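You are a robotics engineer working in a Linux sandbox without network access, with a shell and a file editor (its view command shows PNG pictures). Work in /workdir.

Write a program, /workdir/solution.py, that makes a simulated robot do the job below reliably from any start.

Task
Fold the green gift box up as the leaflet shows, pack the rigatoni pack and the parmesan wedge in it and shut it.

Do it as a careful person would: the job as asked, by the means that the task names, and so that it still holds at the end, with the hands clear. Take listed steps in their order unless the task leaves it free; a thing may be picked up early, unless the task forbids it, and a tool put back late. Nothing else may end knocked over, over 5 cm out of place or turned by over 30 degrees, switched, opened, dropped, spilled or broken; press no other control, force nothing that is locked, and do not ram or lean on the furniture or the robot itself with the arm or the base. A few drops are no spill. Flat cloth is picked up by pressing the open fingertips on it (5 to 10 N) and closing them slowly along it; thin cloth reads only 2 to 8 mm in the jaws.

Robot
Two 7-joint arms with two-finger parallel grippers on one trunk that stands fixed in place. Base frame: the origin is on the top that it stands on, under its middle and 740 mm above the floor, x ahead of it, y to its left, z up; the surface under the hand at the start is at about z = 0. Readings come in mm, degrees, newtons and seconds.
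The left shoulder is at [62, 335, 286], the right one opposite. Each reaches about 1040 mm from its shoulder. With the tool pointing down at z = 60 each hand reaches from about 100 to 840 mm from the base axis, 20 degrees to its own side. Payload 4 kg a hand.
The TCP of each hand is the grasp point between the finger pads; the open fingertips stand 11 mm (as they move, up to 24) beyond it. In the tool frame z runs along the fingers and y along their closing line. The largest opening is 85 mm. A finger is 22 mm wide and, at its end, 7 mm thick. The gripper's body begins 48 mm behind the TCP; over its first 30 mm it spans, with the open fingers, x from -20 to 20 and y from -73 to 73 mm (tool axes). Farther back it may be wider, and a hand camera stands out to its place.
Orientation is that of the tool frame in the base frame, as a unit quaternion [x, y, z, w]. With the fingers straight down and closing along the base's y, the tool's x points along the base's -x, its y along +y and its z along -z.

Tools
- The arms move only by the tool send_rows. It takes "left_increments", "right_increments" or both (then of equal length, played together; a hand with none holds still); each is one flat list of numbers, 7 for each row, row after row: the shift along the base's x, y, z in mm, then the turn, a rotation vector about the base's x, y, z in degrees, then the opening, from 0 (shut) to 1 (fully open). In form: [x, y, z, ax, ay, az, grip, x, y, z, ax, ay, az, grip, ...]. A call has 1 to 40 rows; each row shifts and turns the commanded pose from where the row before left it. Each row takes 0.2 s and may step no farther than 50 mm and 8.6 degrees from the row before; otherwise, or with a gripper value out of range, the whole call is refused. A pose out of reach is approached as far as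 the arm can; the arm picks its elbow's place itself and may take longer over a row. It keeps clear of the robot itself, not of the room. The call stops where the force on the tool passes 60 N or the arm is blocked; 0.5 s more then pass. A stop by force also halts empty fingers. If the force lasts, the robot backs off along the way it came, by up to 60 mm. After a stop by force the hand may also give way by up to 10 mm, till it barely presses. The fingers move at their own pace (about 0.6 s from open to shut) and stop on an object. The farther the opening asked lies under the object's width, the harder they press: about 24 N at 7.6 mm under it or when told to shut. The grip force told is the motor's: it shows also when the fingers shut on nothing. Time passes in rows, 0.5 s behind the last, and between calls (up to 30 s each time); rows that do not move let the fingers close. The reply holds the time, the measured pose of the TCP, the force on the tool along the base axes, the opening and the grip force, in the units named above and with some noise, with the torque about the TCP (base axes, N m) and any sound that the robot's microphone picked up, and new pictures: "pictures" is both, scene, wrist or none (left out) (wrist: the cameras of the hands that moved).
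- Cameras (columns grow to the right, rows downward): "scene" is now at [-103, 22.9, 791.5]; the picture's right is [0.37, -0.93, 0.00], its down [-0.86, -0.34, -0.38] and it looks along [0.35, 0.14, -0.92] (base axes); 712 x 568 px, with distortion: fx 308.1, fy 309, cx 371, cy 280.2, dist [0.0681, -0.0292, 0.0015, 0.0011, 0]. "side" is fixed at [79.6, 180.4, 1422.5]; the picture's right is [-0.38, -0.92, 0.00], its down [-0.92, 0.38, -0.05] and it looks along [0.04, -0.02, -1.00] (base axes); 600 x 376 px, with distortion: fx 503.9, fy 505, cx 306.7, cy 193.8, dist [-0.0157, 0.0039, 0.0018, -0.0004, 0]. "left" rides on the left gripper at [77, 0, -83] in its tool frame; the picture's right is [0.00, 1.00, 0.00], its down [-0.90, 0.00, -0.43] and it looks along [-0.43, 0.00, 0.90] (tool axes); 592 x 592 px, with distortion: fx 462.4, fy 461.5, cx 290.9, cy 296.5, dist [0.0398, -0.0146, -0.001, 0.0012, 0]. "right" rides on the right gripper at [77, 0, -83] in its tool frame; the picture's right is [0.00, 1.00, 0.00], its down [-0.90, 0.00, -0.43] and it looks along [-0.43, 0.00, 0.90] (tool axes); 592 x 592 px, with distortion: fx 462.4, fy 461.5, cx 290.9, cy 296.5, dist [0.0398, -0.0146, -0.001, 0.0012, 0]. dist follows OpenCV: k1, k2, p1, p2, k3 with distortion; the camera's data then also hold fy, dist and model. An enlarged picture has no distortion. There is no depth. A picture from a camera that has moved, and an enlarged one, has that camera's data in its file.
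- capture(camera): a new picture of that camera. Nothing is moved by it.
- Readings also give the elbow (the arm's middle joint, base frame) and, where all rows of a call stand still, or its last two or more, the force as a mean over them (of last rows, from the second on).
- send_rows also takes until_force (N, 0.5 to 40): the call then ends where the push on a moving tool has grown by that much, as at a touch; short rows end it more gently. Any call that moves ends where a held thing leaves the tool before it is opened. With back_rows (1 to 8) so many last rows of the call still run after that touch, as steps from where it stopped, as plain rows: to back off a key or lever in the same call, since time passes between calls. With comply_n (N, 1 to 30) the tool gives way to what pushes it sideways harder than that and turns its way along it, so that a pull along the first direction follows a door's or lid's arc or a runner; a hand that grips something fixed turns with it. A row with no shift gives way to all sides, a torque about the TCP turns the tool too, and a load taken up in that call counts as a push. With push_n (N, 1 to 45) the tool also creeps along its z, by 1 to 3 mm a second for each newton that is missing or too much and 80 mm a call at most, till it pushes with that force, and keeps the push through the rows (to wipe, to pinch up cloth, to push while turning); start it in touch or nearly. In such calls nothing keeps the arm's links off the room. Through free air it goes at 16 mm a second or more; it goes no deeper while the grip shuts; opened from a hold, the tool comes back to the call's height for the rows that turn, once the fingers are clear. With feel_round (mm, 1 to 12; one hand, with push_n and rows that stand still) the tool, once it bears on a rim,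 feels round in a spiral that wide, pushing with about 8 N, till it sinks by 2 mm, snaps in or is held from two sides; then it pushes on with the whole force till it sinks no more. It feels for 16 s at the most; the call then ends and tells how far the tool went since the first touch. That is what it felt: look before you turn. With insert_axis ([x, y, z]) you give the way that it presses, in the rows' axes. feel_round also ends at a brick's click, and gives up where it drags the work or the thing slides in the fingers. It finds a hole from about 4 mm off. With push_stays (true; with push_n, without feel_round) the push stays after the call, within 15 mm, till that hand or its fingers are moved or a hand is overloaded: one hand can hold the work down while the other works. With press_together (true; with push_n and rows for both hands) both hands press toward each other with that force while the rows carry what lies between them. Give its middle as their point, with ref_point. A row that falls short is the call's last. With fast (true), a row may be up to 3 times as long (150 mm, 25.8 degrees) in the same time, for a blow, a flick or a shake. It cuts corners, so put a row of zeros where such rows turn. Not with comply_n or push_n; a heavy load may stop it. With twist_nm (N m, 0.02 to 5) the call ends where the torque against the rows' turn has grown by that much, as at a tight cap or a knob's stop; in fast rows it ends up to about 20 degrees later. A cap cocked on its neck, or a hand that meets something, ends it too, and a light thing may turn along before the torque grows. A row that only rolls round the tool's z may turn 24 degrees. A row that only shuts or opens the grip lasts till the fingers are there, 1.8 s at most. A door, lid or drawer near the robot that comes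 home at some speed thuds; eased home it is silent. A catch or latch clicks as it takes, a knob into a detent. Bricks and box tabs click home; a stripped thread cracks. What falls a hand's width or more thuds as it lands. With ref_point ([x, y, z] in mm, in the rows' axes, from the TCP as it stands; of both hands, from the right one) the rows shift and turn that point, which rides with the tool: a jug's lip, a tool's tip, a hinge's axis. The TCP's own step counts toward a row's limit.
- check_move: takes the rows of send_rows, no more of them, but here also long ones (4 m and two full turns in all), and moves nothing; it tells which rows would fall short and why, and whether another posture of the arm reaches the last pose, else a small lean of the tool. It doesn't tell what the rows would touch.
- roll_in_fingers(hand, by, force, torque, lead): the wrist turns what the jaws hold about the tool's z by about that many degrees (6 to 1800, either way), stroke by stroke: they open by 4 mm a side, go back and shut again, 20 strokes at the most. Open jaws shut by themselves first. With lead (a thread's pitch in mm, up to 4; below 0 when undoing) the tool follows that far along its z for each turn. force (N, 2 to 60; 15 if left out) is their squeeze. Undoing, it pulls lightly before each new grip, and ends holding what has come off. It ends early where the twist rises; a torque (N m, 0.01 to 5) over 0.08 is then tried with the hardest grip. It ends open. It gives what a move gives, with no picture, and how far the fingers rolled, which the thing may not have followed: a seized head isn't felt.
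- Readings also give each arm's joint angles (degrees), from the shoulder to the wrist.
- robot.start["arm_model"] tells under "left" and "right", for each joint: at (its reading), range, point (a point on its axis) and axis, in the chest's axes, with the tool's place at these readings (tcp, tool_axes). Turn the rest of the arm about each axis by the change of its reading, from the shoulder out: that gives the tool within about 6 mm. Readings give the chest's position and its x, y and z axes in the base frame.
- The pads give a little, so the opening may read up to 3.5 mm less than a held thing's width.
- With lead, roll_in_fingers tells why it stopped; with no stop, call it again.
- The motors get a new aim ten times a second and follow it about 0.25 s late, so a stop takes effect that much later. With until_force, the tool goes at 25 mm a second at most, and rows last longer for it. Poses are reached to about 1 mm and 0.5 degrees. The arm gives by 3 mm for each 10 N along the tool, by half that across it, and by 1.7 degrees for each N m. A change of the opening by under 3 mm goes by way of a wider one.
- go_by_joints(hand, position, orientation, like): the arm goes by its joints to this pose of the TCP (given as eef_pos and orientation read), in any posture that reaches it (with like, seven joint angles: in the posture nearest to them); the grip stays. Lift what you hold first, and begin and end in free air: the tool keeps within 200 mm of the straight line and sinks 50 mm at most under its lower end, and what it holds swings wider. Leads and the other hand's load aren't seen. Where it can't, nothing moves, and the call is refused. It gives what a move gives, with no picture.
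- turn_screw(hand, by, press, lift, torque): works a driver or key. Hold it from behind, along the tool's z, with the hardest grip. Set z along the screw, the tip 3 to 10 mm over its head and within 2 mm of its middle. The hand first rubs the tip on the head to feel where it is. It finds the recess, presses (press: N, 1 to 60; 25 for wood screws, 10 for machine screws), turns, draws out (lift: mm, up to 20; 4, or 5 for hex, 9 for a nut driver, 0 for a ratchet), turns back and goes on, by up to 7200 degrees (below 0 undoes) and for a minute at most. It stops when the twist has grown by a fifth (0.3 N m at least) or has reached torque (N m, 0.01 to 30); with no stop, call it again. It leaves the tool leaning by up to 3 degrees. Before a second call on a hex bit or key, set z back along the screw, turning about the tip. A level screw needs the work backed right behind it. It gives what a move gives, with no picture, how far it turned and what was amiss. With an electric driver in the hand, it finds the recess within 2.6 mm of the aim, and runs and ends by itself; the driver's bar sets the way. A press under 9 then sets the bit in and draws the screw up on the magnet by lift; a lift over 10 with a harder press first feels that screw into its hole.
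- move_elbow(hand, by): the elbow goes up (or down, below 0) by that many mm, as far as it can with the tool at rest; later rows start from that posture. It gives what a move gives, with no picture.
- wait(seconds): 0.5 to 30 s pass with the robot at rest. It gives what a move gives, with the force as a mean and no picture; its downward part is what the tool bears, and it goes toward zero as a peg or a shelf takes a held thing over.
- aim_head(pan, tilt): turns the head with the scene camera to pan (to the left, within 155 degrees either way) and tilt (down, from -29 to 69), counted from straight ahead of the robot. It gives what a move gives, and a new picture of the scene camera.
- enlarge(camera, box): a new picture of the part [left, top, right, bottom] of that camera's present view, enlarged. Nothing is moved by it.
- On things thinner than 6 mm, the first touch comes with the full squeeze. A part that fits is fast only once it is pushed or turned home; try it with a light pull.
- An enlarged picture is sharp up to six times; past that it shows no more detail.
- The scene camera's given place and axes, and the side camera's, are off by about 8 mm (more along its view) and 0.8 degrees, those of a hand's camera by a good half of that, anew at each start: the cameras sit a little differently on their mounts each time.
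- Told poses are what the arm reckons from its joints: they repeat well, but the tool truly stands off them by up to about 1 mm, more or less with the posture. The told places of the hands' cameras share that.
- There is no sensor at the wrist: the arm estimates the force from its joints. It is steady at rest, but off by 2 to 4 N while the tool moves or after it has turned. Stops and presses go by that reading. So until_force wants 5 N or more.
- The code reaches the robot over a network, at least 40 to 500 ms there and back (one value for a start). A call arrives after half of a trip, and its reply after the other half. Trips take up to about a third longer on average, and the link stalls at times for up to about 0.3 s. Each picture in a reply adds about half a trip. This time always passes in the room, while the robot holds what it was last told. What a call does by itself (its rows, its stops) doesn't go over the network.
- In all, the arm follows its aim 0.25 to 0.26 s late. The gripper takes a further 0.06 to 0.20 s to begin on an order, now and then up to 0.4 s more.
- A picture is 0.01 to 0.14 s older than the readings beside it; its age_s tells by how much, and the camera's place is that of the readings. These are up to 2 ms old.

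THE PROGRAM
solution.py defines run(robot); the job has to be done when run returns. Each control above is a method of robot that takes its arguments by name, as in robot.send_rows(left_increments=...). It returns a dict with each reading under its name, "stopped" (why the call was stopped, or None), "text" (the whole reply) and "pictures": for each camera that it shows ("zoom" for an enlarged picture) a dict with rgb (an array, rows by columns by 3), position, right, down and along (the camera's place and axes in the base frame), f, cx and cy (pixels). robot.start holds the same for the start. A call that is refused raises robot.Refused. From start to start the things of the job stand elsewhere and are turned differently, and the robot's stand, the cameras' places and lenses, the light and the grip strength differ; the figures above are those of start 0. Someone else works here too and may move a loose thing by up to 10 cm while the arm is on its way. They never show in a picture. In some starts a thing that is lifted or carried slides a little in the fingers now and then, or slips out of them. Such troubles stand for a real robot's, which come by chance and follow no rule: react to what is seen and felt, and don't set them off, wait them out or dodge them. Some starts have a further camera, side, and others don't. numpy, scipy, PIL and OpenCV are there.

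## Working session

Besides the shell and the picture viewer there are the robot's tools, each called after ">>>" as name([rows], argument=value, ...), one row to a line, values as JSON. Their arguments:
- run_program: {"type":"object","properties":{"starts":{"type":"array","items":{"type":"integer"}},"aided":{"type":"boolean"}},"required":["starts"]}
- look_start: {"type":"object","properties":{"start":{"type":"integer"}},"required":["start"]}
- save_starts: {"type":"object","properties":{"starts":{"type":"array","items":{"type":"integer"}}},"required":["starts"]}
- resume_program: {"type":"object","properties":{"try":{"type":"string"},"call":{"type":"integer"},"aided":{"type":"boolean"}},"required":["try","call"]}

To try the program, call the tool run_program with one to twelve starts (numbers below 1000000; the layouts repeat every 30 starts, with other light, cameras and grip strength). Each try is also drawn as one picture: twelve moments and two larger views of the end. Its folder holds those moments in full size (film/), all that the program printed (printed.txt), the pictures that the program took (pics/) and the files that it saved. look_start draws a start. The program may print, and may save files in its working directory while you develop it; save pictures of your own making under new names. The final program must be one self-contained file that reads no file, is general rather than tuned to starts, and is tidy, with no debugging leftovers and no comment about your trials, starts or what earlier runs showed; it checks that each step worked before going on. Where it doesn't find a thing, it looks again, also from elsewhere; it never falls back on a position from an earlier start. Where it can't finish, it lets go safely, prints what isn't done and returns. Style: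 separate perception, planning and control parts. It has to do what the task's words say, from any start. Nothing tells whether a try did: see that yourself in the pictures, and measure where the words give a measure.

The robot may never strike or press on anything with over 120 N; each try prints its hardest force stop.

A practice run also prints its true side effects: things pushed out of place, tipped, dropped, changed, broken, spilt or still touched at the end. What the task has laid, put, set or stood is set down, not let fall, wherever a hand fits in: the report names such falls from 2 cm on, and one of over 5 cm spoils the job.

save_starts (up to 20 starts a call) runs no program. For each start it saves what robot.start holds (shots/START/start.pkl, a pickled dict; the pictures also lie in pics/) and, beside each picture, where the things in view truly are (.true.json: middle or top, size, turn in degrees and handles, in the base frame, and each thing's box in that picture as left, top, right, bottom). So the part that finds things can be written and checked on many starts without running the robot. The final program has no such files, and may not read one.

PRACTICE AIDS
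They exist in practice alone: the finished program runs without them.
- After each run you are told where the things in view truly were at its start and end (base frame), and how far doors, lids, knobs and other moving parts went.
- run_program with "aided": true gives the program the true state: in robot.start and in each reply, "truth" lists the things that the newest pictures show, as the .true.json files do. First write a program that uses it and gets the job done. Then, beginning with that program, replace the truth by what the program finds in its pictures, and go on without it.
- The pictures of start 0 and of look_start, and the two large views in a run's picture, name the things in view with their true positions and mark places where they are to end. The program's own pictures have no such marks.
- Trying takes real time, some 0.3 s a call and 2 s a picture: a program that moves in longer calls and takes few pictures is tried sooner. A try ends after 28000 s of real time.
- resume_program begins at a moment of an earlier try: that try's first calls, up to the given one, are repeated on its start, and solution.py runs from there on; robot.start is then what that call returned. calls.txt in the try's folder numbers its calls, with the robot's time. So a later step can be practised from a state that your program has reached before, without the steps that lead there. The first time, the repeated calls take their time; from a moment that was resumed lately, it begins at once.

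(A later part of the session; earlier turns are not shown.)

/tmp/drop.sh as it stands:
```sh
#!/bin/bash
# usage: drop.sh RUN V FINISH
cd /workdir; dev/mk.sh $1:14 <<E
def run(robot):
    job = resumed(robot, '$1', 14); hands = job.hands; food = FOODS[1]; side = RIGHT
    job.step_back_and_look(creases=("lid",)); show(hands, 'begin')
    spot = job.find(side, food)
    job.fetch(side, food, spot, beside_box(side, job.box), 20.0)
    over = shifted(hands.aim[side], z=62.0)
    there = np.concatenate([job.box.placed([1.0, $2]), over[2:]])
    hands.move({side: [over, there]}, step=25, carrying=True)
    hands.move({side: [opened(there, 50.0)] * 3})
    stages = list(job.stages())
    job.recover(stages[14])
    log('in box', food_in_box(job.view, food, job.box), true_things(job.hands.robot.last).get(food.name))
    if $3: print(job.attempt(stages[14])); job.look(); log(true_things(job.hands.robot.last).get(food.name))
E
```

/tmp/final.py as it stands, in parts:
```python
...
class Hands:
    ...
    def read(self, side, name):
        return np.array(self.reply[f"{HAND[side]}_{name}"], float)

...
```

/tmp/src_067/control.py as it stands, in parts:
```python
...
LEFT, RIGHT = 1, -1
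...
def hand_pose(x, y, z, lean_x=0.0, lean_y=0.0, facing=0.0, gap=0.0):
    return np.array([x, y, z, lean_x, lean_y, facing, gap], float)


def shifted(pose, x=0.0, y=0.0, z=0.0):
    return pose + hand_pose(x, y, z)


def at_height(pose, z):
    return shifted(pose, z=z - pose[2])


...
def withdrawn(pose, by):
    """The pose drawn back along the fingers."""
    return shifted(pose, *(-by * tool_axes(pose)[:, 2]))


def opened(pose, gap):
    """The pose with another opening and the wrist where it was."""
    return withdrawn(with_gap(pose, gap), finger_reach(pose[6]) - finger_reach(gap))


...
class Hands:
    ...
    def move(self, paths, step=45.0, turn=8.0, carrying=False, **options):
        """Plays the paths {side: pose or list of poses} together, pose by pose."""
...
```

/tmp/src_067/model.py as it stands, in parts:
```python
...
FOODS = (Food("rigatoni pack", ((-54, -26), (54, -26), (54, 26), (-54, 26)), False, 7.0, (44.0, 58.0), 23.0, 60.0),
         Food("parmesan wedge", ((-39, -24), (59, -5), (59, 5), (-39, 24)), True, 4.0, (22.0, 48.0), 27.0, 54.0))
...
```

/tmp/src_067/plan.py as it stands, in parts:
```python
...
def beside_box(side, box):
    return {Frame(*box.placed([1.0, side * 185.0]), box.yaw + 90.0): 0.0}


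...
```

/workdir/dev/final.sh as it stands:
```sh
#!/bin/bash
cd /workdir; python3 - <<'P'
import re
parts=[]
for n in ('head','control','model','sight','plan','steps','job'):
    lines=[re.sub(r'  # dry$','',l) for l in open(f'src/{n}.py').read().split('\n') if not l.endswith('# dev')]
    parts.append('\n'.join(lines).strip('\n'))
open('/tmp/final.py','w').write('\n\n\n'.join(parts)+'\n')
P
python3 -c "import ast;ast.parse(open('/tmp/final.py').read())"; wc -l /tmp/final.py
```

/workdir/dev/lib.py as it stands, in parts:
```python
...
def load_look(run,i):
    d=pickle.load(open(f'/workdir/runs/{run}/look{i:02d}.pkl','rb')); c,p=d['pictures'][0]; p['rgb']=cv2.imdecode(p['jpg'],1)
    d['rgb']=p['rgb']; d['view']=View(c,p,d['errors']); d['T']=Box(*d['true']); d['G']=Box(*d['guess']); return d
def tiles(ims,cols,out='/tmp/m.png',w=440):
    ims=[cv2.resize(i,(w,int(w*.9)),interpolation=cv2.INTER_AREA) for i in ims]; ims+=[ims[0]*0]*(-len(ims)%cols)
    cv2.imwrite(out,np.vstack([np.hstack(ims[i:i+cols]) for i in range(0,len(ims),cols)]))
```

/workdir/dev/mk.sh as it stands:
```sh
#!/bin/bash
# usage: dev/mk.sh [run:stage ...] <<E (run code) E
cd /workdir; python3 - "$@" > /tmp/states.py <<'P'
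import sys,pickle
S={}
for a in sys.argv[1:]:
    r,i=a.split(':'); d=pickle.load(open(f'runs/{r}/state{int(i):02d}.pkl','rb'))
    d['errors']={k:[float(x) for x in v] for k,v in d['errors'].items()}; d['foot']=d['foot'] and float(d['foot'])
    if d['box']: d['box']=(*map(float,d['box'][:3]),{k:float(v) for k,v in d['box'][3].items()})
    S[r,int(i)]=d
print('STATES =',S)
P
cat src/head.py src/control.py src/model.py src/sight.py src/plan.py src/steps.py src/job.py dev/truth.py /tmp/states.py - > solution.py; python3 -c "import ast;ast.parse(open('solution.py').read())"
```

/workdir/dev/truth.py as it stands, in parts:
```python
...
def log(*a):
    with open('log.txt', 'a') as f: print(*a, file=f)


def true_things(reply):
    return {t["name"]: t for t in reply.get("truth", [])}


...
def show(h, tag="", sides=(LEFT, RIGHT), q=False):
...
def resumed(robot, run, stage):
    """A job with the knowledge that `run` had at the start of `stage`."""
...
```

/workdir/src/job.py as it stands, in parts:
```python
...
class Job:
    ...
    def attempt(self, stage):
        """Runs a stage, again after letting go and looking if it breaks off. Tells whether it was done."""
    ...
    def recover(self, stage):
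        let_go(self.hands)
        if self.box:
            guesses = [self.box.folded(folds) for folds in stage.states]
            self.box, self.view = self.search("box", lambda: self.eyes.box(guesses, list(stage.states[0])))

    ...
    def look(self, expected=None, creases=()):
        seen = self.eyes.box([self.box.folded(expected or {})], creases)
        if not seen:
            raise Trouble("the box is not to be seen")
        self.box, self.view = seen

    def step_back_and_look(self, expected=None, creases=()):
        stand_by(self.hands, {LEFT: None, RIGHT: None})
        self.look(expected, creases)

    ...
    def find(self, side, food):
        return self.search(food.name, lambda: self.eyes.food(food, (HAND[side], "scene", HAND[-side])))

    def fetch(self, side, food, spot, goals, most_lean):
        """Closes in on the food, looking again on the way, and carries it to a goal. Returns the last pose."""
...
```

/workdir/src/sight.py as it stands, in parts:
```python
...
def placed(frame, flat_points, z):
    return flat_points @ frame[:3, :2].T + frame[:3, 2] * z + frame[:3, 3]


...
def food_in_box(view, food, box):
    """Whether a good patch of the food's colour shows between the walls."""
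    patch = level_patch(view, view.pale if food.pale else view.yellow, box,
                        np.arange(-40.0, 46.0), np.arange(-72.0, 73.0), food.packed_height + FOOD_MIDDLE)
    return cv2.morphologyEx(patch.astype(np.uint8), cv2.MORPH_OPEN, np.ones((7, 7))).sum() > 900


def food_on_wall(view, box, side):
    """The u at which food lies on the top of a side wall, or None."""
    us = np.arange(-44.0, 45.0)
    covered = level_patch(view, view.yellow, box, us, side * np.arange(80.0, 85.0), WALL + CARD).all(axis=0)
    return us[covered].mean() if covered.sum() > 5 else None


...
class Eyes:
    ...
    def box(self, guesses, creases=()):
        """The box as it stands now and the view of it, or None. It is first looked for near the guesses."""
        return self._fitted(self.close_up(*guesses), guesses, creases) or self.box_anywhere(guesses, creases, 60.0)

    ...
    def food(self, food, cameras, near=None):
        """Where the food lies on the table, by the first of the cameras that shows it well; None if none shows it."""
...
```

>>> resume_program(try="065_start148", call=330, aided=true)

```text
start 148: the program ran to its end; ended at 931 s after 25 calls; force stops 0; side effects: parmesan wedge was let fall 4 cm into its place; picture: runs/068_start148/film.png
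truly, at the start (base frame, mm): green gift box middle [91.0, -164.0, 2.0], turned -76.0 degrees; rigatoni pack middle [400.0, 57.0, 10.0], turned -6.0 degrees; green gift box inside top [95.0, -163.0, 3.0], turned -76.0 degrees; parmesan wedge middle [254.0, -401.0, 9.0], turned -39.0 degrees; green gift box tuck flap middle [334.0, -104.0, 2.0], turned to -0.0 degrees (shut 90.0, open 0.0); green gift box left lid wing middle [232.0, -26.0, 2.0], turned to 0.0 degrees (shut 90.0, open 0.0); green gift box lid middle [256.0, -123.0, 2.0], turned to -0.0 degrees (shut 90.0, open 0.0); leaflet middle [531.0, -246.0, 133.0], turned -89.0 degrees; green gift box left back ear middle [147.0, -38.0, 2.0], turned to 0.0 degrees (shut 90.0, open 0.0); green gift box right lid wing middle [280.0, -221.0, 2.0], turned to 0.0 degrees (shut 90.0, open 0.0); green gift box back wall middle [175.0, -143.0, 2.0], turned to -0.0 degrees (shut 90.0, open 0.0); green gift box right back ear middle [199.0, -249.0, 2.0], turned to 0.0 degrees (shut 90.0, open 0.0); green gift box left outer wall middle [63.0, -47.0, 2.0], turned to -0.0 degrees (shut 90.0, open 0.0); green gift box right inner wall middle [136.0, -347.0, 2.0], turned to 0.0 degrees (shut 90.0, open 0.0); green gift box left inner wall middle [46.0, 20.0, 2.0], turned to 0.0 degrees (shut 90.0, open 0.0); green gift box right wall top middle [128.0, -314.0, 2.0], turned to 0.0 degrees (shut 90.0, open 0.0)
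truly, at the end (base frame, mm): green gift box middle [306.0, 0.0, 2.0], turned -88.0 degrees; rigatoni pack middle [304.0, 2.0, 13.0], turned 91.0 degrees; green gift box inside top [310.0, 0.0, 3.0], turned -88.0 degrees; parmesan wedge middle [308.0, -30.0, 31.0], turned 92.0 degrees; green gift box left lid wing middle [377.0, 103.0, 113.0], turned to 0.1 degrees (shut 90.0, open 0.0); green gift box right lid wing middle [385.0, -97.0, 113.0], turned to -0.2 degrees (shut 90.0, open 0.0); leaflet middle [531.0, -246.0, 133.0], turned -89.0 degrees; green gift box right wall top middle [309.0, -85.0, 65.0], turned to 88.8 degrees (shut 90.0, open 0.0); green gift box left wall top middle [302.0, 85.0, 65.0], turned to 87.6 degrees (shut 90.0, open 0.0); green gift box right outer wall middle [309.0, -88.0, 33.0], turned to 89.5 degrees (shut 90.0, open 0.0); green gift box left outer wall middle [302.0, 89.0, 33.0], turned to 89.6 degrees (shut 90.0, open 0.0); green gift box left back ear middle [334.0, 86.0, 32.0], turned to 89.5 degrees (shut 90.0, open 0.0); green gift box right inner wall middle [309.0, -81.0, 34.0], turned to 90.5 degrees (shut 90.0, open 0.0); green gift box left inner wall middle [303.0, 82.0, 34.0], turned to 91.7 degrees (shut 90.0, open 0.0); green gift box tuck flap middle [402.0, 4.0, 190.0], turned to 17.1 degrees (shut 90.0, open 0.0); green gift box lid middle [381.0, 3.0, 113.0], turned to -19.6 degrees (shut 90.0, open 0.0)
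truly, parts that move: green gift box tuck flap turns from 90 (shut) to 0 (open) degrees: -0 at the start, -0 to 17.1 on the way, 17.1 at the end; green gift box left lid wing turns from 90 (shut) to 0 (open) degrees: 0 at the start, 0 to 0.1 on the way, 0.1 at the end; green gift box lid turns from 90 (shut) to 0 (open) degrees: -0 at the start, -19.6 to -0 on the way, -19.6 at the end; green gift box left back ear turns from 90 (shut) to 0 (open) degrees: 0 at the start, 0 to 89.5 on the way, 89.5 at the end; green gift box right lid wing turns from 90 (shut) to 0 (open) degrees: 0 at the start, -0.2 to 0 on the way, -0.2 at the end; green gift box back wall turns from 90 (shut) to 0 (open) degrees: -0 at the start, -0 to 88 on the way, 88 at the end; green gift box right back ear turns from 90 (shut) to 0 (open) degrees: 0 at the start, 0 to 89.5 on the way, 89.5 at the end; green gift box left outer wall turns from 90 (shut) to 0 (open) degrees: -0 at the start, -0 to 89.6 on the way, 89.6 at the end
True
```

```bash
cd /workdir; cut -c1-220 runs/068_start148/log.txt; cat runs/068_start148/printed.txt;  python3 - <<'E'
import sys; sys.path.insert(0,'dev')
from lib import *
tiles([load_look('068_start148',i)['rgb'][...,::-1].copy() for i in (1,2)],2,w=520)
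E
```

```text
  LOOK 0 call 3 true 305.6 0.4 2.3 err 0.2 0.5 -0.5 share 0.78 L -18/0
begin t=889 |l e=[ 0.1  0.4 -0.3] F=[ 0 -1  0] w=60.1 |r e=[0.8 0.3 0.8] F=[-2  2  4] w=85.2 | 305.6,0.4,2.3,t0 T17 lEf90 lEb90 lO90 lS88 lI92 rEf90 rEb90 rO90 rS89 rI90
  FOOD parmesan wedge ('right', 'scene', 'left') [ 243.7 -393.7  -38.7] (array([-12.6,  -0.8]), 0)
  FOOD parmesan wedge ['right'] [ 240.5 -390.4  -39.1] (array([-17.2,  -0.2]), 0)
  FOOD parmesan wedge ['right'] [ 237.8 -388.1  -39.3] (array([-20.7,  -0.1]), 0)
grip parmesan wedge t=903 |r e=[ 0.6 -1.1  2.7] F=[2 1 1] w=38.4 q=[-17  33  11 140 -22  24   9] ey=-402 | 305.6,0.4,2.3,t0 
carried t=914 |r e=[0.4 0.4 1.7] F=[ 1  1 -1] w=38.4 q=[ 39  33  -4 126  25  33  26] ey=-188 | 305.9,0.1,2.0,t0 F90 B88 L-20
  LOOK 1 call 24 true 305.6 0.4 2.3 err 0.2 0.5 -0.5 share 0.77
in box True {'name': 'parmesan wedge', 'centre': [308.0, -30.0, 31.0], 'size': [94.0, 44.0, 18.0], 'yaw': 92.0, 'tilt': 0, 'foot_top_z': [22.0, 40.0]}
  LOOK 2 call 25 true 305.6 0.4 2.3 err 0.3 0.5 -0.5 share 0.77
{'name': 'parmesan wedge', 'centre': [308.0, -30.0, 31.0], 'size': [94.0, 44.0, 18.0], 'yaw': 92.0, 'tilt': 0, 'foot_top_z': [22.0, 40.0]}
True
```

View /tmp/m.png

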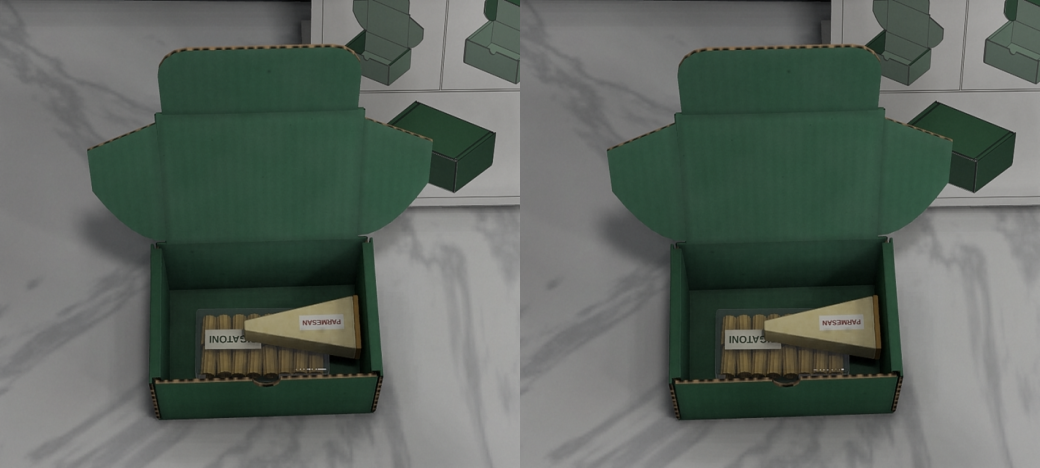

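```bash
cd /workdir; dev/mk.sh 065_start130:15 <<E
def run(robot):
    job = resumed(robot, '065_start130', 15); hands = job.hands; food = FOODS[1]
    job.step_back_and_look(creases=("lid",)); show(hands, 'begin')
    stages = list(job.stages())
    log(true_things(job.hands.robot.last).get(food.name))
    print(job.attempt(stages[14])); job.look(); log(true_things(job.hands.robot.last).get(food.name))
E
```

```text
(no output)
```

>>> resume_program(try="065_start130", call=407, aided=true)

```text
start 130: the program ran to its end; ended at 1100 s after 29 calls; force stops 0; side effects: none; picture: runs/069_start130/film.png
truly, at the start (base frame, mm): green gift box middle [47.0, 159.0, 2.0], turned -85.0 degrees; rigatoni pack middle [186.0, 439.0, 10.0], turned 18.0 degrees; green gift box inside top [51.0, 159.0, 3.0], turned -85.0 degrees; parmesan wedge middle [281.0, -80.0, 9.0], turned -31.0 degrees; leaflet middle [473.0, 143.0, 133.0], turned -88.0 degrees; green gift box right lid wing middle [224.0, 74.0, 2.0], turned to 0.0 degrees (shut 90.0, open 0.0); green gift box tuck flap middle [295.0, 180.0, 2.0], turned to -0.0 degrees (shut 90.0, open 0.0); green gift box lid middle [216.0, 173.0, 2.0], turned to -0.0 degrees (shut 90.0, open 0.0); green gift box right back ear middle [140.0, 58.0, 2.0], turned to 0.0 degrees (shut 90.0, open 0.0); green gift box back wall middle [132.0, 166.0, 2.0], turned to -0.0 degrees (shut 90.0, open 0.0); green gift box left lid wing middle [207.0, 273.0, 2.0], turned to 0.0 degrees (shut 90.0, open 0.0); green gift box right inner wall middle [63.0, -30.0, 2.0], turned to 0.0 degrees (shut 90.0, open 0.0); green gift box right wall top middle [60.0, 5.0, 2.0], turned to 0.0 degrees (shut 90.0, open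 0.0); green gift box right outer wall middle [57.0, 39.0, 2.0], turned to -0.0 degrees (shut 90.0, open 0.0)
truly, at the end (base frame, mm): green gift box middle [289.0, 0.0, 2.0], turned -90.0 degrees; rigatoni pack middle [286.0, -1.0, 13.0], turned -90.0 degrees; green gift box inside top [293.0, 0.0, 3.0], turned -90.0 degrees; parmesan wedge middle [289.0, 14.0, 31.0], turned 90.0 degrees; green gift box left lid wing middle [369.0, 101.0, 112.0], turned to 1.6 degrees (shut 90.0, open 0.0); green gift box right lid wing middle [371.0, -100.0, 112.0], turned to 0.1 degrees (shut 90.0, open 0.0); green gift box left wall top middle [288.0, 85.0, 65.0], turned to 86.0 degrees (shut 90.0, open 0.0); green gift box right wall top middle [289.0, -85.0, 65.0], turned to 82.1 degrees (shut 90.0, open 0.0); green gift box left outer wall middle [288.0, 89.0, 33.0], turned to 89.5 degrees (shut 90.0, open 0.0); green gift box left inner wall middle [288.0, 81.0, 34.0], turned to 93.3 degrees (shut 90.0, open 0.0); green gift box left front ear middle [257.0, 85.0, 33.0], turned to 89.4 degrees (shut 90.0, open 0.0); green gift box left back ear middle [321.0, 85.0, 34.0], turned to 89.4 degrees (shut 90.0, open 0.0); green gift box right outer wall middle [289.0, -89.0, 33.0], turned to 89.6 degrees (shut 90.0, open 0.0); green gift box right inner wall middle [289.0, -81.0, 35.0], turned to 97.2 degrees (shut 90.0, open 0.0); green gift box right front ear middle [258.0, -85.0, 33.0], turned to 89.5 degrees (shut 90.0, open 0.0); green gift box right back ear middle [322.0, -85.0, 34.0], turned to 89.4 degrees (shut 90.0, open 0.0)
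truly, parts that move: green gift box right lid wing turns from 90 (shut) to 0 (open) degrees: 0 at the start, 0 to 0.2 on the way, 0.1 at the end; green gift box tuck flap turns from 90 (shut) to 0 (open) degrees: -0 at the start, -7.8 to 112 on the way, 18.4 at the end; green gift box lid turns from 90 (shut) to 0 (open) degrees: -0 at the start, -40.9 to 13.6 on the way, -19.2 at the end; green gift box right back ear turns from 90 (shut) to 0 (open) degrees: 0 at the start, -27.8 to 143.4 on the way, 89.4 at the end; green gift box back wall turns from 90 (shut) to 0 (open) degrees: -0 at the start, -0.1 to 148.2 on the way, 84.6 at the end; green gift box left lid wing turns from 90 (shut) to 0 (open) degrees: 0 at the start, -6.9 to 1.6 on the way, 1.6 at the end; green gift box right inner wall turns from 90 (shut) to 0 (open) degrees: 0 at the start, 0 to 135.5 on the way, 97.2 at the end; green gift box right wall top turns from 90 (shut) to 0 (open) degrees: 0 at the start, 0 to 83.6 on the way, 82.1 at the end
True
```

```bash
cd /workdir; cut -c1-220 runs/069_start130/log.txt; cat runs/069_start130/printed.txt
```

```text
  LOOK 0 call 3 true 288.6 -0.0 0.3 err -1.3 -0.7 0.2 share 0.65 L -21/0
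begin t=1047 |l e=[-0.3 -0.4 -0.2] F=[-1  2 -2] w=85.0 |r e=[-0.4  0.   0. ] F=[ 1 -1  0] w=85.0 | 288.6,-0.0,0.3,t0 lEf89 lEb89 lW2 lO90 lS86 lI93 rEf90 rEb89 rO90 rS82 rI97
{'name': 'parmesan wedge', 'centre': [283.0, -244.0, 9.0], 'size': [94.0, 44.0, 18.0], 'yaw': 177.0, 'tilt': 0, 'foot_top_z': [0.0, 18.0]}
  FOOD parmesan wedge ('right', 'scene', 'left') [ 291.7 -245.3  176.1] (array([-8.8,  0.9]), -1)
  FOOD parmesan wedge ['right'] [ 295.2 -246.   177. ] (array([-12.3,   1.4]), 0)
  FOOD parmesan wedge ['right'] [ 296.4 -246.1  177. ] (array([-13.5,   1.3]), 0)
grip parmesan wedge t=1071 |r e=[ 0.7 -0.8  2. ] F=[1 1 0] w=37.1 q=[ 11  32  -7 138   7  16 153] ey=-292 | 288.9,-0.2,0.2,t0 F88 B85 L-19 T18
carried t=1079 |r e=[ 0.9 -0.9  1.9] F=[-1 -1 -1] w=37.1 q=[ 29  27   4 141 -33  12  97] ey=-242 | 288.9,-0.2,0.2,t0 
  LOOK 1 call 19 true 288.9 -0.2 0.2 err -1.5 -0.5 0.4 share 0.64
in t=1085 |r e=[ 0.5 -0.7  1.9] F=[0 1 0] w=37.1 q=[ 63  32  15 119 -24  28  60] ey=-133 | 288.7,-0.2,0.3,t0 
  LOOK 2 call 28 true 288.6 -0.0 0.3 err -1.4 -0.7 0.2 share 0.66 L -22/-19
  LOOK 3 call 29 true 288.6 -0.0 0.3 err -1.3 -0.7 0.2 share 0.65
{'name': 'parmesan wedge', 'centre': [289.0, 14.0, 31.0], 'size': [94.0, 44.0, 18.0], 'yaw': 90.0, 'tilt': 0, 'foot_top_z': [22.0, 40.0]}
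True
```

```bash
cd /workdir; /tmp/drop.sh 065_start148 -92 1
```

```text
(no output)
```

>>> resume_program(try="065_start148", call=330, aided=true)

```text
start 148: the program ran to its end; ended at 976 s after 50 calls; force stops 0; side effects: none; picture: runs/070_start148/film.png
truly, at the start (base frame, mm): green gift box middle [91.0, -164.0, 2.0], turned -76.0 degrees; rigatoni pack middle [400.0, 57.0, 10.0], turned -6.0 degrees; green gift box inside top [95.0, -163.0, 3.0], turned -76.0 degrees; parmesan wedge middle [254.0, -401.0, 9.0], turned -39.0 degrees; green gift box tuck flap middle [334.0, -104.0, 2.0], turned to -0.0 degrees (shut 90.0, open 0.0); green gift box left lid wing middle [232.0, -26.0, 2.0], turned to 0.0 degrees (shut 90.0, open 0.0); green gift box lid middle [256.0, -123.0, 2.0], turned to -0.0 degrees (shut 90.0, open 0.0); leaflet middle [531.0, -246.0, 133.0], turned -89.0 degrees; green gift box left back ear middle [147.0, -38.0, 2.0], turned to 0.0 degrees (shut 90.0, open 0.0); green gift box right lid wing middle [280.0, -221.0, 2.0], turned to 0.0 degrees (shut 90.0, open 0.0); green gift box back wall middle [175.0, -143.0, 2.0], turned to -0.0 degrees (shut 90.0, open 0.0); green gift box right back ear middle [199.0, -249.0, 2.0], turned to 0.0 degrees (shut 90.0, open 0.0); green gift box left outer wall middle [63.0, -47.0, 2.0], turned to -0.0 degrees (shut 90.0, open 0.0); green gift box right inner wall middle [136.0, -347.0, 2.0], turned to 0.0 degrees (shut 90.0, open 0.0); green gift box left inner wall middle [46.0, 20.0, 2.0], turned to 0.0 degrees (shut 90.0, open 0.0); green gift box right wall top middle [128.0, -314.0, 2.0], turned to 0.0 degrees (shut 90.0, open 0.0)
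truly, at the end (base frame, mm): green gift box middle [306.0, 0.0, 2.0], turned -88.0 degrees; rigatoni pack middle [304.0, 2.0, 13.0], turned 91.0 degrees; green gift box inside top [310.0, 0.0, 3.0], turned -88.0 degrees; parmesan wedge middle [307.0, -16.0, 31.0], turned -88.0 degrees; green gift box left lid wing middle [377.0, 103.0, 113.0], turned to 0.1 degrees (shut 90.0, open 0.0); green gift box right lid wing middle [385.0, -97.0, 113.0], turned to -0.2 degrees (shut 90.0, open 0.0); green gift box left wall top middle [302.0, 85.0, 65.0], turned to 87.6 degrees (shut 90.0, open 0.0); green gift box right wall top middle [309.0, -85.0, 65.0], turned to 88.8 degrees (shut 90.0, open 0.0); green gift box left outer wall middle [302.0, 89.0, 33.0], turned to 89.6 degrees (shut 90.0, open 0.0); green gift box left inner wall middle [303.0, 82.0, 34.0], turned to 91.7 degrees (shut 90.0, open 0.0); green gift box left back ear middle [334.0, 86.0, 32.0], turned to 89.5 degrees (shut 90.0, open 0.0); green gift box right outer wall middle [309.0, -88.0, 33.0], turned to 89.5 degrees (shut 90.0, open 0.0); green gift box right inner wall middle [309.0, -81.0, 34.0], turned to 90.5 degrees (shut 90.0, open 0.0); green gift box tuck flap middle [402.0, 4.0, 190.0], turned to 17.1 degrees (shut 90.0, open 0.0); green gift box right back ear middle [340.0, -84.0, 32.0], turned to 89.5 degrees (shut 90.0, open 0.0); green gift box lid middle [381.0, 3.0, 113.0], turned to -19.6 degrees (shut 90.0, open 0.0)
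truly, parts that move: green gift box tuck flap turns from 90 (shut) to 0 (open) degrees: -0 at the start, -0 to 17.1 on the way, 17.1 at the end; green gift box left lid wing turns from 90 (shut) to 0 (open) degrees: 0 at the start, 0 to 0.1 on the way, 0.1 at the end; green gift box lid turns from 90 (shut) to 0 (open) degrees: -0 at the start, -19.6 to -0 on the way, -19.6 at the end; green gift box left back ear turns from 90 (shut) to 0 (open) degrees: 0 at the start, 0 to 89.5 on the way, 89.5 at the end; green gift box right lid wing turns from 90 (shut) to 0 (open) degrees: 0 at the start, -0.2 to 0 on the way, -0.2 at the end; green gift box back wall turns from 90 (shut) to 0 (open) degrees: -0 at the start, -0 to 88 on the way, 88 at the end; green gift box right back ear turns from 90 (shut) to 0 (open) degrees: 0 at the start, 0 to 89.5 on the way, 89.5 at the end; green gift box left outer wall turns from 90 (shut) to 0 (open) degrees: -0 at the start, -0 to 89.6 on the way, 89.6 at the end
True
```

```bash
cd /workdir; tail -n +8 runs/070_start148/log.txt | cut -c1-220; cat runs/070_start148/printed.txt
```

```text
  LOOK 1 call 24 true 305.6 0.4 2.3 err 0.2 0.5 -0.5 share 0.78
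in box False {'name': 'parmesan wedge', 'centre': [313.0, -189.0, 9.0], 'size': [94.0, 44.0, 18.0], 'yaw': -88.0, 'tilt': 180, 'foot_top_z': [0.0, 18.0]}
  FOOD parmesan wedge ('right', 'scene', 'left') [ 312.8 -176.4  -86.5] (array([-12.6,   0.3]), 2)
  FOOD parmesan wedge ['right'] [ 311.7 -174.6  -88. ] (array([-14.5,  -0.8]), 0)
  FOOD parmesan wedge ['right'] [ 311.4 -172.   -87.9] (array([-17.1,  -1. ]), 0)
grip parmesan wedge t=949 |r e=[-0.1  0.5  2. ] F=[0 1 0] w=38.4 q=[  29   32   -4  134   10   14 -130] ey=-228 | 305.9,0.1,2.0,t0 
carried t=955 |r e=[-0.1  0.3  0.9] F=[-1  1 -1] w=38.4 q=[  25   29   -7  135   11   17 -130] ey=-250 | 305.9,0.1,2.0,t0 
  LOOK 2 call 40 true 305.9 0.1 2.0 err -0.1 0.8 -0.3 share 0.77
in t=960 |r e=[-0.5  0.7  1.6] F=[-2  1  0] w=38.4 q=[  47   35   -9  112    9   34 -150] ey=-159 | 305.7,0.2,2.2,t0 
  LOOK 3 call 49 true 305.7 0.4 2.3 err 0.1 0.5 -0.5 share 0.79 L -18/-20
  LOOK 4 call 50 true 305.7 0.4 2.3 err 0.1 0.5 -0.5 share 0.78
{'name': 'parmesan wedge', 'centre': [307.0, -16.0, 31.0], 'size': [94.0, 44.0, 18.0], 'yaw': -88.0, 'tilt': 180, 'foot_top_z': [22.0, 40.0]}
True
```

```bash
cd /workdir; /tmp/drop.sh 065_start148 -83.5 1
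```

```text
(no output)
```

>>> resume_program(try="065_start148", call=330, aided=true)

```text
start 148: the program ran to its end; ended at 931 s after 25 calls; force stops 0; side effects: none; picture: runs/071_start148/film.png
truly, at the start (base frame, mm): green gift box middle [91.0, -164.0, 2.0], turned -76.0 degrees; rigatoni pack middle [400.0, 57.0, 10.0], turned -6.0 degrees; green gift box inside top [95.0, -163.0, 3.0], turned -76.0 degrees; parmesan wedge middle [254.0, -401.0, 9.0], turned -39.0 degrees; green gift box tuck flap middle [334.0, -104.0, 2.0], turned to -0.0 degrees (shut 90.0, open 0.0); green gift box left lid wing middle [232.0, -26.0, 2.0], turned to 0.0 degrees (shut 90.0, open 0.0); green gift box lid middle [256.0, -123.0, 2.0], turned to -0.0 degrees (shut 90.0, open 0.0); leaflet middle [531.0, -246.0, 133.0], turned -89.0 degrees; green gift box left back ear middle [147.0, -38.0, 2.0], turned to 0.0 degrees (shut 90.0, open 0.0); green gift box right lid wing middle [280.0, -221.0, 2.0], turned to 0.0 degrees (shut 90.0, open 0.0); green gift box back wall middle [175.0, -143.0, 2.0], turned to -0.0 degrees (shut 90.0, open 0.0); green gift box right back ear middle [199.0, -249.0, 2.0], turned to 0.0 degrees (shut 90.0, open 0.0); green gift box left outer wall middle [63.0, -47.0, 2.0], turned to -0.0 degrees (shut 90.0, open 0.0); green gift box right inner wall middle [136.0, -347.0, 2.0], turned to 0.0 degrees (shut 90.0, open 0.0); green gift box left inner wall middle [46.0, 20.0, 2.0], turned to 0.0 degrees (shut 90.0, open 0.0); green gift box right wall top middle [128.0, -314.0, 2.0], turned to 0.0 degrees (shut 90.0, open 0.0)
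truly, at the end (base frame, mm): green gift box middle [306.0, 0.0, 2.0], turned -88.0 degrees; rigatoni pack middle [304.0, 2.0, 13.0], turned 91.0 degrees; green gift box inside top [310.0, 0.0, 3.0], turned -88.0 degrees; parmesan wedge middle [308.0, -29.0, 31.0], turned 92.0 degrees; green gift box left lid wing middle [377.0, 103.0, 113.0], turned to 0.1 degrees (shut 90.0, open 0.0); green gift box right lid wing middle [385.0, -97.0, 113.0], turned to -0.2 degrees (shut 90.0, open 0.0); leaflet middle [531.0, -246.0, 133.0], turned -89.0 degrees; green gift box left wall top middle [302.0, 85.0, 65.0], turned to 87.6 degrees (shut 90.0, open 0.0); green gift box right wall top middle [309.0, -85.0, 65.0], turned to 88.8 degrees (shut 90.0, open 0.0); green gift box left outer wall middle [302.0, 89.0, 33.0], turned to 89.6 degrees (shut 90.0, open 0.0); green gift box right outer wall middle [309.0, -88.0, 33.0], turned to 89.5 degrees (shut 90.0, open 0.0); green gift box left back ear middle [334.0, 86.0, 32.0], turned to 89.5 degrees (shut 90.0, open 0.0); green gift box left inner wall middle [303.0, 82.0, 34.0], turned to 91.7 degrees (shut 90.0, open 0.0); green gift box right inner wall middle [309.0, -81.0, 34.0], turned to 90.5 degrees (shut 90.0, open 0.0); green gift box tuck flap middle [402.0, 4.0, 190.0], turned to 17.1 degrees (shut 90.0, open 0.0); green gift box lid middle [381.0, 3.0, 113.0], turned to -19.6 degrees (shut 90.0, open 0.0)
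truly, parts that move: green gift box tuck flap turns from 90 (shut) to 0 (open) degrees: -0 at the start, -0 to 17.1 on the way, 17.1 at the end; green gift box left lid wing turns from 90 (shut) to 0 (open) degrees: 0 at the start, 0 to 0.1 on the way, 0.1 at the end; green gift box lid turns from 90 (shut) to 0 (open) degrees: -0 at the start, -19.6 to -0 on the way, -19.6 at the end; green gift box left back ear turns from 90 (shut) to 0 (open) degrees: 0 at the start, 0 to 89.5 on the way, 89.5 at the end; green gift box right lid wing turns from 90 (shut) to 0 (open) degrees: 0 at the start, -0.2 to 0 on the way, -0.2 at the end; green gift box back wall turns from 90 (shut) to 0 (open) degrees: -0 at the start, -0 to 88 on the way, 88 at the end; green gift box right back ear turns from 90 (shut) to 0 (open) degrees: 0 at the start, 0 to 89.5 on the way, 89.5 at the end; green gift box left outer wall turns from 90 (shut) to 0 (open) degrees: -0 at the start, -0 to 89.6 on the way, 89.6 at the end
True
```

```bash
cd /workdir; tail -n +8 runs/071_start148/log.txt | cut -c1-220; cat runs/071_start148/printed.txt
```

```text
  LOOK 1 call 24 true 305.6 0.4 2.3 err 0.2 0.5 -0.5 share 0.79
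in box True {'name': 'parmesan wedge', 'centre': [308.0, -29.0, 31.0], 'size': [94.0, 44.0, 18.0], 'yaw': 92.0, 'tilt': 0, 'foot_top_z': [22.0, 40.0]}
  LOOK 2 call 25 true 305.6 0.4 2.3 err 0.3 0.5 -0.5 share 0.77
{'name': 'parmesan wedge', 'centre': [308.0, -29.0, 31.0], 'size': [94.0, 44.0, 18.0], 'yaw': 92.0, 'tilt': 0, 'foot_top_z': [22.0, 40.0]}
True
```

```bash
cd /workdir; dev/mk.sh 065_start148:14 <<E
def run(robot):
    job = resumed(robot, '065_start148', 14); hands = job.hands; food = FOODS[1]; side = RIGHT
    job.step_back_and_look(creases=("lid",)); show(hands, 'begin')
    spot = job.find(side, food)
    job.fetch(side, food, spot, beside_box(side, job.box), 20.0)
    over = shifted(hands.aim[side], z=72.0)
    there = np.concatenate([job.box.placed([1.0, -60.0]), over[2:]])
    tilted = there + hand_pose(0, 0, 0, 0, 30.0)
    low = at_height(tilted, 60.0)
    hands.move({side: [over, there, tilted, low]}, step=12, carrying=True)
    hands.move({side: [opened(low, 60.0)] * 3 + [withdrawn(opened(low, 60.0), 90.0)]})
    stages = list(job.stages())
    job.recover(stages[14])
    log('in box', food_in_box(job.view, food, job.box), food_on_wall(job.view, job.box, side), true_things(job.hands.robot.last).get(food.name))
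    print(job.attempt(stages[14])); job.look(); log(true_things(job.hands.robot.last).get(food.name))
E
```

```text
(no output)
```

>>> resume_program(try="065_start148", call=330, aided=true)

```text
start 148: the program crashed; ended at 921 s after 18 calls; force stops 0; side effects: none; picture: runs/072_start148/film.png
truly, at the start (base frame, mm): green gift box middle [91.0, -164.0, 2.0], turned -76.0 degrees; rigatoni pack middle [400.0, 57.0, 10.0], turned -6.0 degrees; green gift box inside top [95.0, -163.0, 3.0], turned -76.0 degrees; parmesan wedge middle [254.0, -401.0, 9.0], turned -39.0 degrees; green gift box tuck flap middle [334.0, -104.0, 2.0], turned to -0.0 degrees (shut 90.0, open 0.0); green gift box left lid wing middle [232.0, -26.0, 2.0], turned to 0.0 degrees (shut 90.0, open 0.0); green gift box lid middle [256.0, -123.0, 2.0], turned to -0.0 degrees (shut 90.0, open 0.0); leaflet middle [531.0, -246.0, 133.0], turned -89.0 degrees; green gift box left back ear middle [147.0, -38.0, 2.0], turned to 0.0 degrees (shut 90.0, open 0.0); green gift box right lid wing middle [280.0, -221.0, 2.0], turned to 0.0 degrees (shut 90.0, open 0.0); green gift box back wall middle [175.0, -143.0, 2.0], turned to -0.0 degrees (shut 90.0, open 0.0); green gift box right back ear middle [199.0, -249.0, 2.0], turned to 0.0 degrees (shut 90.0, open 0.0); green gift box left outer wall middle [63.0, -47.0, 2.0], turned to -0.0 degrees (shut 90.0, open 0.0); green gift box right inner wall middle [136.0, -347.0, 2.0], turned to 0.0 degrees (shut 90.0, open 0.0); green gift box left inner wall middle [46.0, 20.0, 2.0], turned to 0.0 degrees (shut 90.0, open 0.0); green gift box right wall top middle [128.0, -314.0, 2.0], turned to 0.0 degrees (shut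 90.0, open 0.0)
truly, at the end (base frame, mm): green gift box middle [306.0, 0.0, 2.0], turned -88.0 degrees; rigatoni pack middle [304.0, 2.0, 13.0], turned 91.0 degrees; green gift box inside top [310.0, 0.0, 3.0], turned -88.0 degrees; parmesan wedge middle [309.0, -40.0, 53.0], turned 92.0 degrees; green gift box lid middle [381.0, 3.0, 113.0], turned to -19.6 degrees (shut 90.0, open 0.0); green gift box left wall top middle [302.0, 85.0, 65.0], turned to 87.6 degrees (shut 90.0, open 0.0); green gift box back wall middle [361.0, 2.0, 33.0], turned to 88.0 degrees (shut 90.0, open 0.0); green gift box front wall middle [252.0, -2.0, 33.0], turned to 89.9 degrees (shut 90.0, open 0.0); green gift box right wall top middle [309.0, -85.0, 65.0], turned to 88.8 degrees (shut 90.0, open 0.0); green gift box tuck flap middle [402.0, 4.0, 190.0], turned to 17.1 degrees (shut 90.0, open 0.0); green gift box left lid wing middle [377.0, 103.0, 113.0], turned to 0.1 degrees (shut 90.0, open 0.0); green gift box left inner wall middle [303.0, 82.0, 34.0], turned to 91.7 degrees (shut 90.0, open 0.0); green gift box left outer wall middle [302.0, 89.0, 33.0], turned to 89.6 degrees (shut 90.0, open 0.0); green gift box left back ear middle [334.0, 86.0, 32.0], turned to 89.5 degrees (shut 90.0, open 0.0); green gift box left front ear middle [272.0, 84.0, 32.0], turned to 89.5 degrees (shut 90.0, open 0.0); green gift box right inner wall middle [309.0, -81.0, 34.0], turned to 90.5 degrees (shut 90.0, open 0.0)
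truly, parts that move: green gift box tuck flap turns from 90 (shut) to 0 (open) degrees: -0 at the start, -0 to 17.1 on the way, 17.1 at the end; green gift box left lid wing turns from 90 (shut) to 0 (open) degrees: 0 at the start, 0 to 0.1 on the way, 0.1 at the end; green gift box lid turns from 90 (shut) to 0 (open) degrees: -0 at the start, -19.6 to -0 on the way, -19.6 at the end; green gift box left back ear turns from 90 (shut) to 0 (open) degrees: 0 at the start, 0 to 89.5 on the way, 89.5 at the end; green gift box right lid wing turns from 90 (shut) to 0 (open) degrees: 0 at the start, -0.2 to 0 on the way, -0.2 at the end; green gift box back wall turns from 90 (shut) to 0 (open) degrees: -0 at the start, -0 to 88 on the way, 88 at the end; green gift box right back ear turns from 90 (shut) to 0 (open) degrees: 0 at the start, 0 to 89.5 on the way, 89.5 at the end; green gift box left outer wall turns from 90 (shut) to 0 (open) degrees: -0 at the start, -0 to 89.6 on the way, 89.6 at the end
Traceback (most recent call last):
  File "solution.py", line 2051, in run
    hands.move({side: [opened(low, 60.0)] * 3 + [withdrawn(opened(low, 60.0), 90.0)]})
    ~~~~~~~~~~^^^^^^^^^^^^^^^^^^^^^^^^^^^^^^^^^^^^^^^^^^^^^^^^^^^^^^^^^^^^^^^^^^^^^^^^
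  File "solution.py", line 158, in move
    self._check_reach(lines, todo)
    ~~~~~~~~~~~~~~~~~^^^^^^^^^^^^^
  File "solution.py", line 171, in _check_reach
    raise Trouble(line)
<run_path>.Trouble: right hand out of reach, approached as far as the arm can: row 5 (row 5: the arm would meet the other arm; short by 21.0 mm and 0.0 degrees)
```

```bash
cd /workdir; tail -n +8 runs/072_start148/log.txt | cut -c1-220; cat runs/072_start148/printed.txt
```

```text
   ! 18 send_rows right hand out of reach, approached as far as the arm can: row 5 (row 5: the arm would meet the other arm; short by 21.0 mm and 0.0 degrees)
Traceback (most recent call last):
  File "solution.py", line 2051, in run
    hands.move({side: [opened(low, 60.0)] * 3 + [withdrawn(opened(low, 60.0), 90.0)]})
    ~~~~~~~~~~^^^^^^^^^^^^^^^^^^^^^^^^^^^^^^^^^^^^^^^^^^^^^^^^^^^^^^^^^^^^^^^^^^^^^^^^
  File "solution.py", line 158, in move
    self._check_reach(lines, todo)
    ~~~~~~~~~~~~~~~~~^^^^^^^^^^^^^
  File "solution.py", line 171, in _check_reach
    raise Trouble(line)
<run_path>.Trouble: right hand out of reach, approached as far as the arm can: row 5 (row 5: the arm would meet the other arm; short by 21.0 mm and 0.0 degrees)
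```

```bash
cd /workdir; sed -i 's/\[withdrawn(opened(low, 60.0), 90.0)\]/[shifted(opened(low, 60.0), 0, 20, 50), hand_pose(*shifted(low, 0, 0, 110)[:3], *there[3:6], 60.0)]/' solution.py; tail -8 solution.py | cut -c1-200
```

```text
    tilted = there + hand_pose(0, 0, 0, 0, 30.0)
    low = at_height(tilted, 60.0)
    hands.move({side: [over, there, tilted, low]}, step=12, carrying=True)
    hands.move({side: [opened(low, 60.0)] * 3 + [shifted(opened(low, 60.0), 0, 20, 50), hand_pose(*shifted(low, 0, 0, 110)[:3], *there[3:6], 60.0)]})
    stages = list(job.stages())
    job.recover(stages[14])
    log('in box', food_in_box(job.view, food, job.box), food_on_wall(job.view, job.box, side), true_things(job.hands.robot.last).get(food.name))
    print(job.attempt(stages[14])); job.look(); log(true_things(job.hands.robot.last).get(food.name))
```

>>> resume_program(try="065_start148", call=330, aided=true)

```text
start 148: the program ran to its end; ended at 962 s after 34 calls; force stops 0; side effects: none; picture: runs/073_start148/film.png
truly, at the start (base frame, mm): green gift box middle [91.0, -164.0, 2.0], turned -76.0 degrees; rigatoni pack middle [400.0, 57.0, 10.0], turned -6.0 degrees; green gift box inside top [95.0, -163.0, 3.0], turned -76.0 degrees; parmesan wedge middle [254.0, -401.0, 9.0], turned -39.0 degrees; green gift box tuck flap middle [334.0, -104.0, 2.0], turned to -0.0 degrees (shut 90.0, open 0.0); green gift box left lid wing middle [232.0, -26.0, 2.0], turned to 0.0 degrees (shut 90.0, open 0.0); green gift box lid middle [256.0, -123.0, 2.0], turned to -0.0 degrees (shut 90.0, open 0.0); leaflet middle [531.0, -246.0, 133.0], turned -89.0 degrees; green gift box left back ear middle [147.0, -38.0, 2.0], turned to 0.0 degrees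 (shut 90.0, open 0.0); green gift box right lid wing middle [280.0, -221.0, 2.0], turned to 0.0 degrees (shut 90.0, open 0.0); green gift box back wall middle [175.0, -143.0, 2.0], turned to -0.0 degrees (shut 90.0, open 0.0); green gift box right back ear middle [199.0, -249.0, 2.0], turned to 0.0 degrees (shut 90.0, open 0.0); green gift box left outer wall middle [63.0, -47.0, 2.0], turned to -0.0 degrees (shut 90.0, open 0.0); green gift box right inner wall middle [136.0, -347.0, 2.0], turned to 0.0 degrees (shut 90.0, open 0.0); green gift box left inner wall middle [46.0, 20.0, 2.0], turned to 0.0 degrees (shut 90.0, open 0.0); green gift box right wall top middle [128.0, -314.0, 2.0], turned to 0.0 degrees (shut 90.0, open 0.0)
truly, at the end (base frame, mm): green gift box middle [306.0, 0.0, 2.0], turned -88.0 degrees; rigatoni pack middle [304.0, 2.0, 13.0], turned 91.0 degrees; green gift box inside top [310.0, 0.0, 3.0], turned -88.0 degrees; parmesan wedge middle [309.0, -31.0, 31.0], turned 92.0 degrees; green gift box left lid wing middle [378.0, 103.0, 113.0], turned to 0.1 degrees (shut 90.0, open 0.0); green gift box right lid wing middle [385.0, -97.0, 113.0], turned to -0.2 degrees (shut 90.0, open 0.0); green gift box left wall top middle [303.0, 85.0, 65.0], turned to 87.6 degrees (shut 90.0, open 0.0); green gift box right wall top middle [309.0, -85.0, 65.0], turned to 88.8 degrees (shut 90.0, open 0.0); green gift box left outer wall middle [302.0, 89.0, 33.0], turned to 89.6 degrees (shut 90.0, open 0.0); green gift box left front ear middle [272.0, 84.0, 32.0], turned to 89.5 degrees (shut 90.0, open 0.0); green gift box left inner wall middle [303.0, 81.0, 34.0], turned to 91.7 degrees (shut 90.0, open 0.0); green gift box left back ear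 middle [334.0, 86.0, 32.0], turned to 89.5 degrees (shut 90.0, open 0.0); green gift box right outer wall middle [309.0, -88.0, 33.0], turned to 89.5 degrees (shut 90.0, open 0.0); green gift box tuck flap middle [402.0, 4.0, 190.0], turned to 17.1 degrees (shut 90.0, open 0.0); green gift box right inner wall middle [309.0, -81.0, 34.0], turned to 90.5 degrees (shut 90.0, open 0.0); green gift box right back ear middle [340.0, -84.0, 32.0], turned to 89.5 degrees (shut 90.0, open 0.0)
truly, parts that move: green gift box tuck flap turns from 90 (shut) to 0 (open) degrees: -0 at the start, -0 to 17.1 on the way, 17.1 at the end; green gift box left lid wing turns from 90 (shut) to 0 (open) degrees: 0 at the start, 0 to 0.1 on the way, 0.1 at the end; green gift box lid turns from 90 (shut) to 0 (open) degrees: -0 at the start, -19.6 to -0 on the way, -19.6 at the end; green gift box left back ear turns from 90 (shut) to 0 (open) degrees: 0 at the start, 0 to 89.5 on the way, 89.5 at the end; green gift box right lid wing turns from 90 (shut) to 0 (open) degrees: 0 at the start, -0.2 to 0 on the way, -0.2 at the end; green gift box back wall turns from 90 (shut) to 0 (open) degrees: -0 at the start, -0 to 88 on the way, 88 at the end; green gift box right back ear turns from 90 (shut) to 0 (open) degrees: 0 at the start, 0 to 89.5 on the way, 89.5 at the end; green gift box left outer wall turns from 90 (shut) to 0 (open) degrees: -0 at the start, -0 to 89.6 on the way, 89.6 at the end
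True
```

```bash
cd /workdir; tail -n +8 runs/073_start148/log.txt | cut -c1-220; cat runs/073_start148/printed.txt
```

```text
  LOOK 1 call 24 true 305.6 0.0 2.3 err 0.3 0.7 -0.6 share 0.75
in box True 5.5 {'name': 'parmesan wedge', 'centre': [309.0, -40.0, 53.0], 'size': [94.0, 44.0, 18.0], 'yaw': 92.0, 'tilt': 30, 'foot_top_z': [22.0, 84.0]}
pushed in t=950 |r e=[ 0.1 -0.  -0.5] F=[ 2  1 -1] w=0.0 q=[  49   29   -2  123   11   25 -148] ey=-181 | 305.7,-0.0,2.2,t0 
  LOOK 2 call 33 true 305.6 0.0 2.3 err 0.3 0.7 -0.5 share 0.78 L -18/-20
  LOOK 3 call 34 true 305.6 0.0 2.3 err 0.3 0.7 -0.5 share 0.77
{'name': 'parmesan wedge', 'centre': [309.0, -31.0, 31.0], 'size': [94.0, 44.0, 18.0], 'yaw': 92.0, 'tilt': 0, 'foot_top_z': [22.0, 40.0]}
True
```

```bash
cd /workdir; dev/final.sh; awk 'length>120{print FILENAME": "FNR": "length}' /tmp/final.py; python3 -m pyflakes /tmp/final.py 2>&1 | head; python3 - <<'E'
import ast,re,collections
s=open('/tmp/final.py').read(); t=ast.parse(s)
names=collections.Counter()
for n in ast.walk(t):
    if isinstance(n,ast.Name) and isinstance(n.ctx,ast.Load): names[n.id]+=1
    if isinstance(n,ast.Attribute) and isinstance(n.ctx,ast.Load): names[n.attr]+=1
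for n in ast.walk(t):
    if isinstance(n,(ast.FunctionDef,ast.ClassDef)) and not names[n.name]: print('unused def',n.name)
    if isinstance(n,ast.Name) and isinstance(n.ctx,ast.Store) and not names[n.id]: print('unused var',n.id,n.lineno)
    if isinstance(n,ast.Attribute) and isinstance(n.ctx,ast.Store) and not names[n.attr]: print('unused attr',n.attr)
    if isinstance(n,(ast.Import,ast.ImportFrom)):
        for a in n.names:
            if not names[a.asname or a.name]: print('unused import',a.name)
for f in ast.walk(t):
    if isinstance(f,ast.FunctionDef):
        used={n.id for n in ast.walk(f) if isinstance(n,ast.Name) and isinstance(n.ctx,ast.Load)}
        for a in f.args.args:
            if a.arg not in used and a.arg!='self': print('unused arg',f.name,a.arg)
        for n in ast.walk(f):
            if isinstance(n,ast.Name) and isinstance(n.ctx,ast.Store) and n.id not in used and n.id!='_': print('unused local',f.name,n.id)
import builtins
defined={n.name for n in ast.walk(t) if isinstance(n,(ast.FunctionDef,ast.ClassDef))}|{n.id for n in ast.walk(t) if isinstance(n,ast.Name) and isinstance(n.ctx,ast.Store)}|{a.arg for n in ast.walk(t) if isinstance(n,ast.arguments) for a in n.args+n.kwonlyargs+[x for x in (n.vararg,n.kwarg) if x]}|{a.asname or a.name for n in ast.walk(t) if isinstance(n,(ast.Import,ast.ImportFrom)) for a in n.names}|set(dir(builtins))|{'trouble'}
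print('undefined',{n.id for n in ast.walk(t) if isinstance(n,ast.Name)}-defined)
E
grep -n -E "log\(|show\(|# dev|# dry|truth|open\(|pickle" /tmp/final.py
```

```text
1833 /tmp/final.py
python3.13: No module named pyflakes
unused def run
unused var _ 1331
unused var _ 220
unused var _ 746
unused var _ 798
unused var _ 806
unused var _ 814
unused var _ 820
unused var _ 826
unused var _ 831
unused var _ 851
unused var _ 1566
unused var _ 1591
unused var _ 1621
unused var _ 1686
unused var _ 474
unused var _ 474
unused var _ 542
unused var _ 542
unused var _ 746
unused var _ 746
unused var _ 845
unused var _ 845
unused var _ 293
unused var _ 293
undefined set()
```

```bash
cd /workdir; cp /tmp/final.py solution.py; cp /tmp/final.py /tmp/final_074.py
```

```text
(no output)
```

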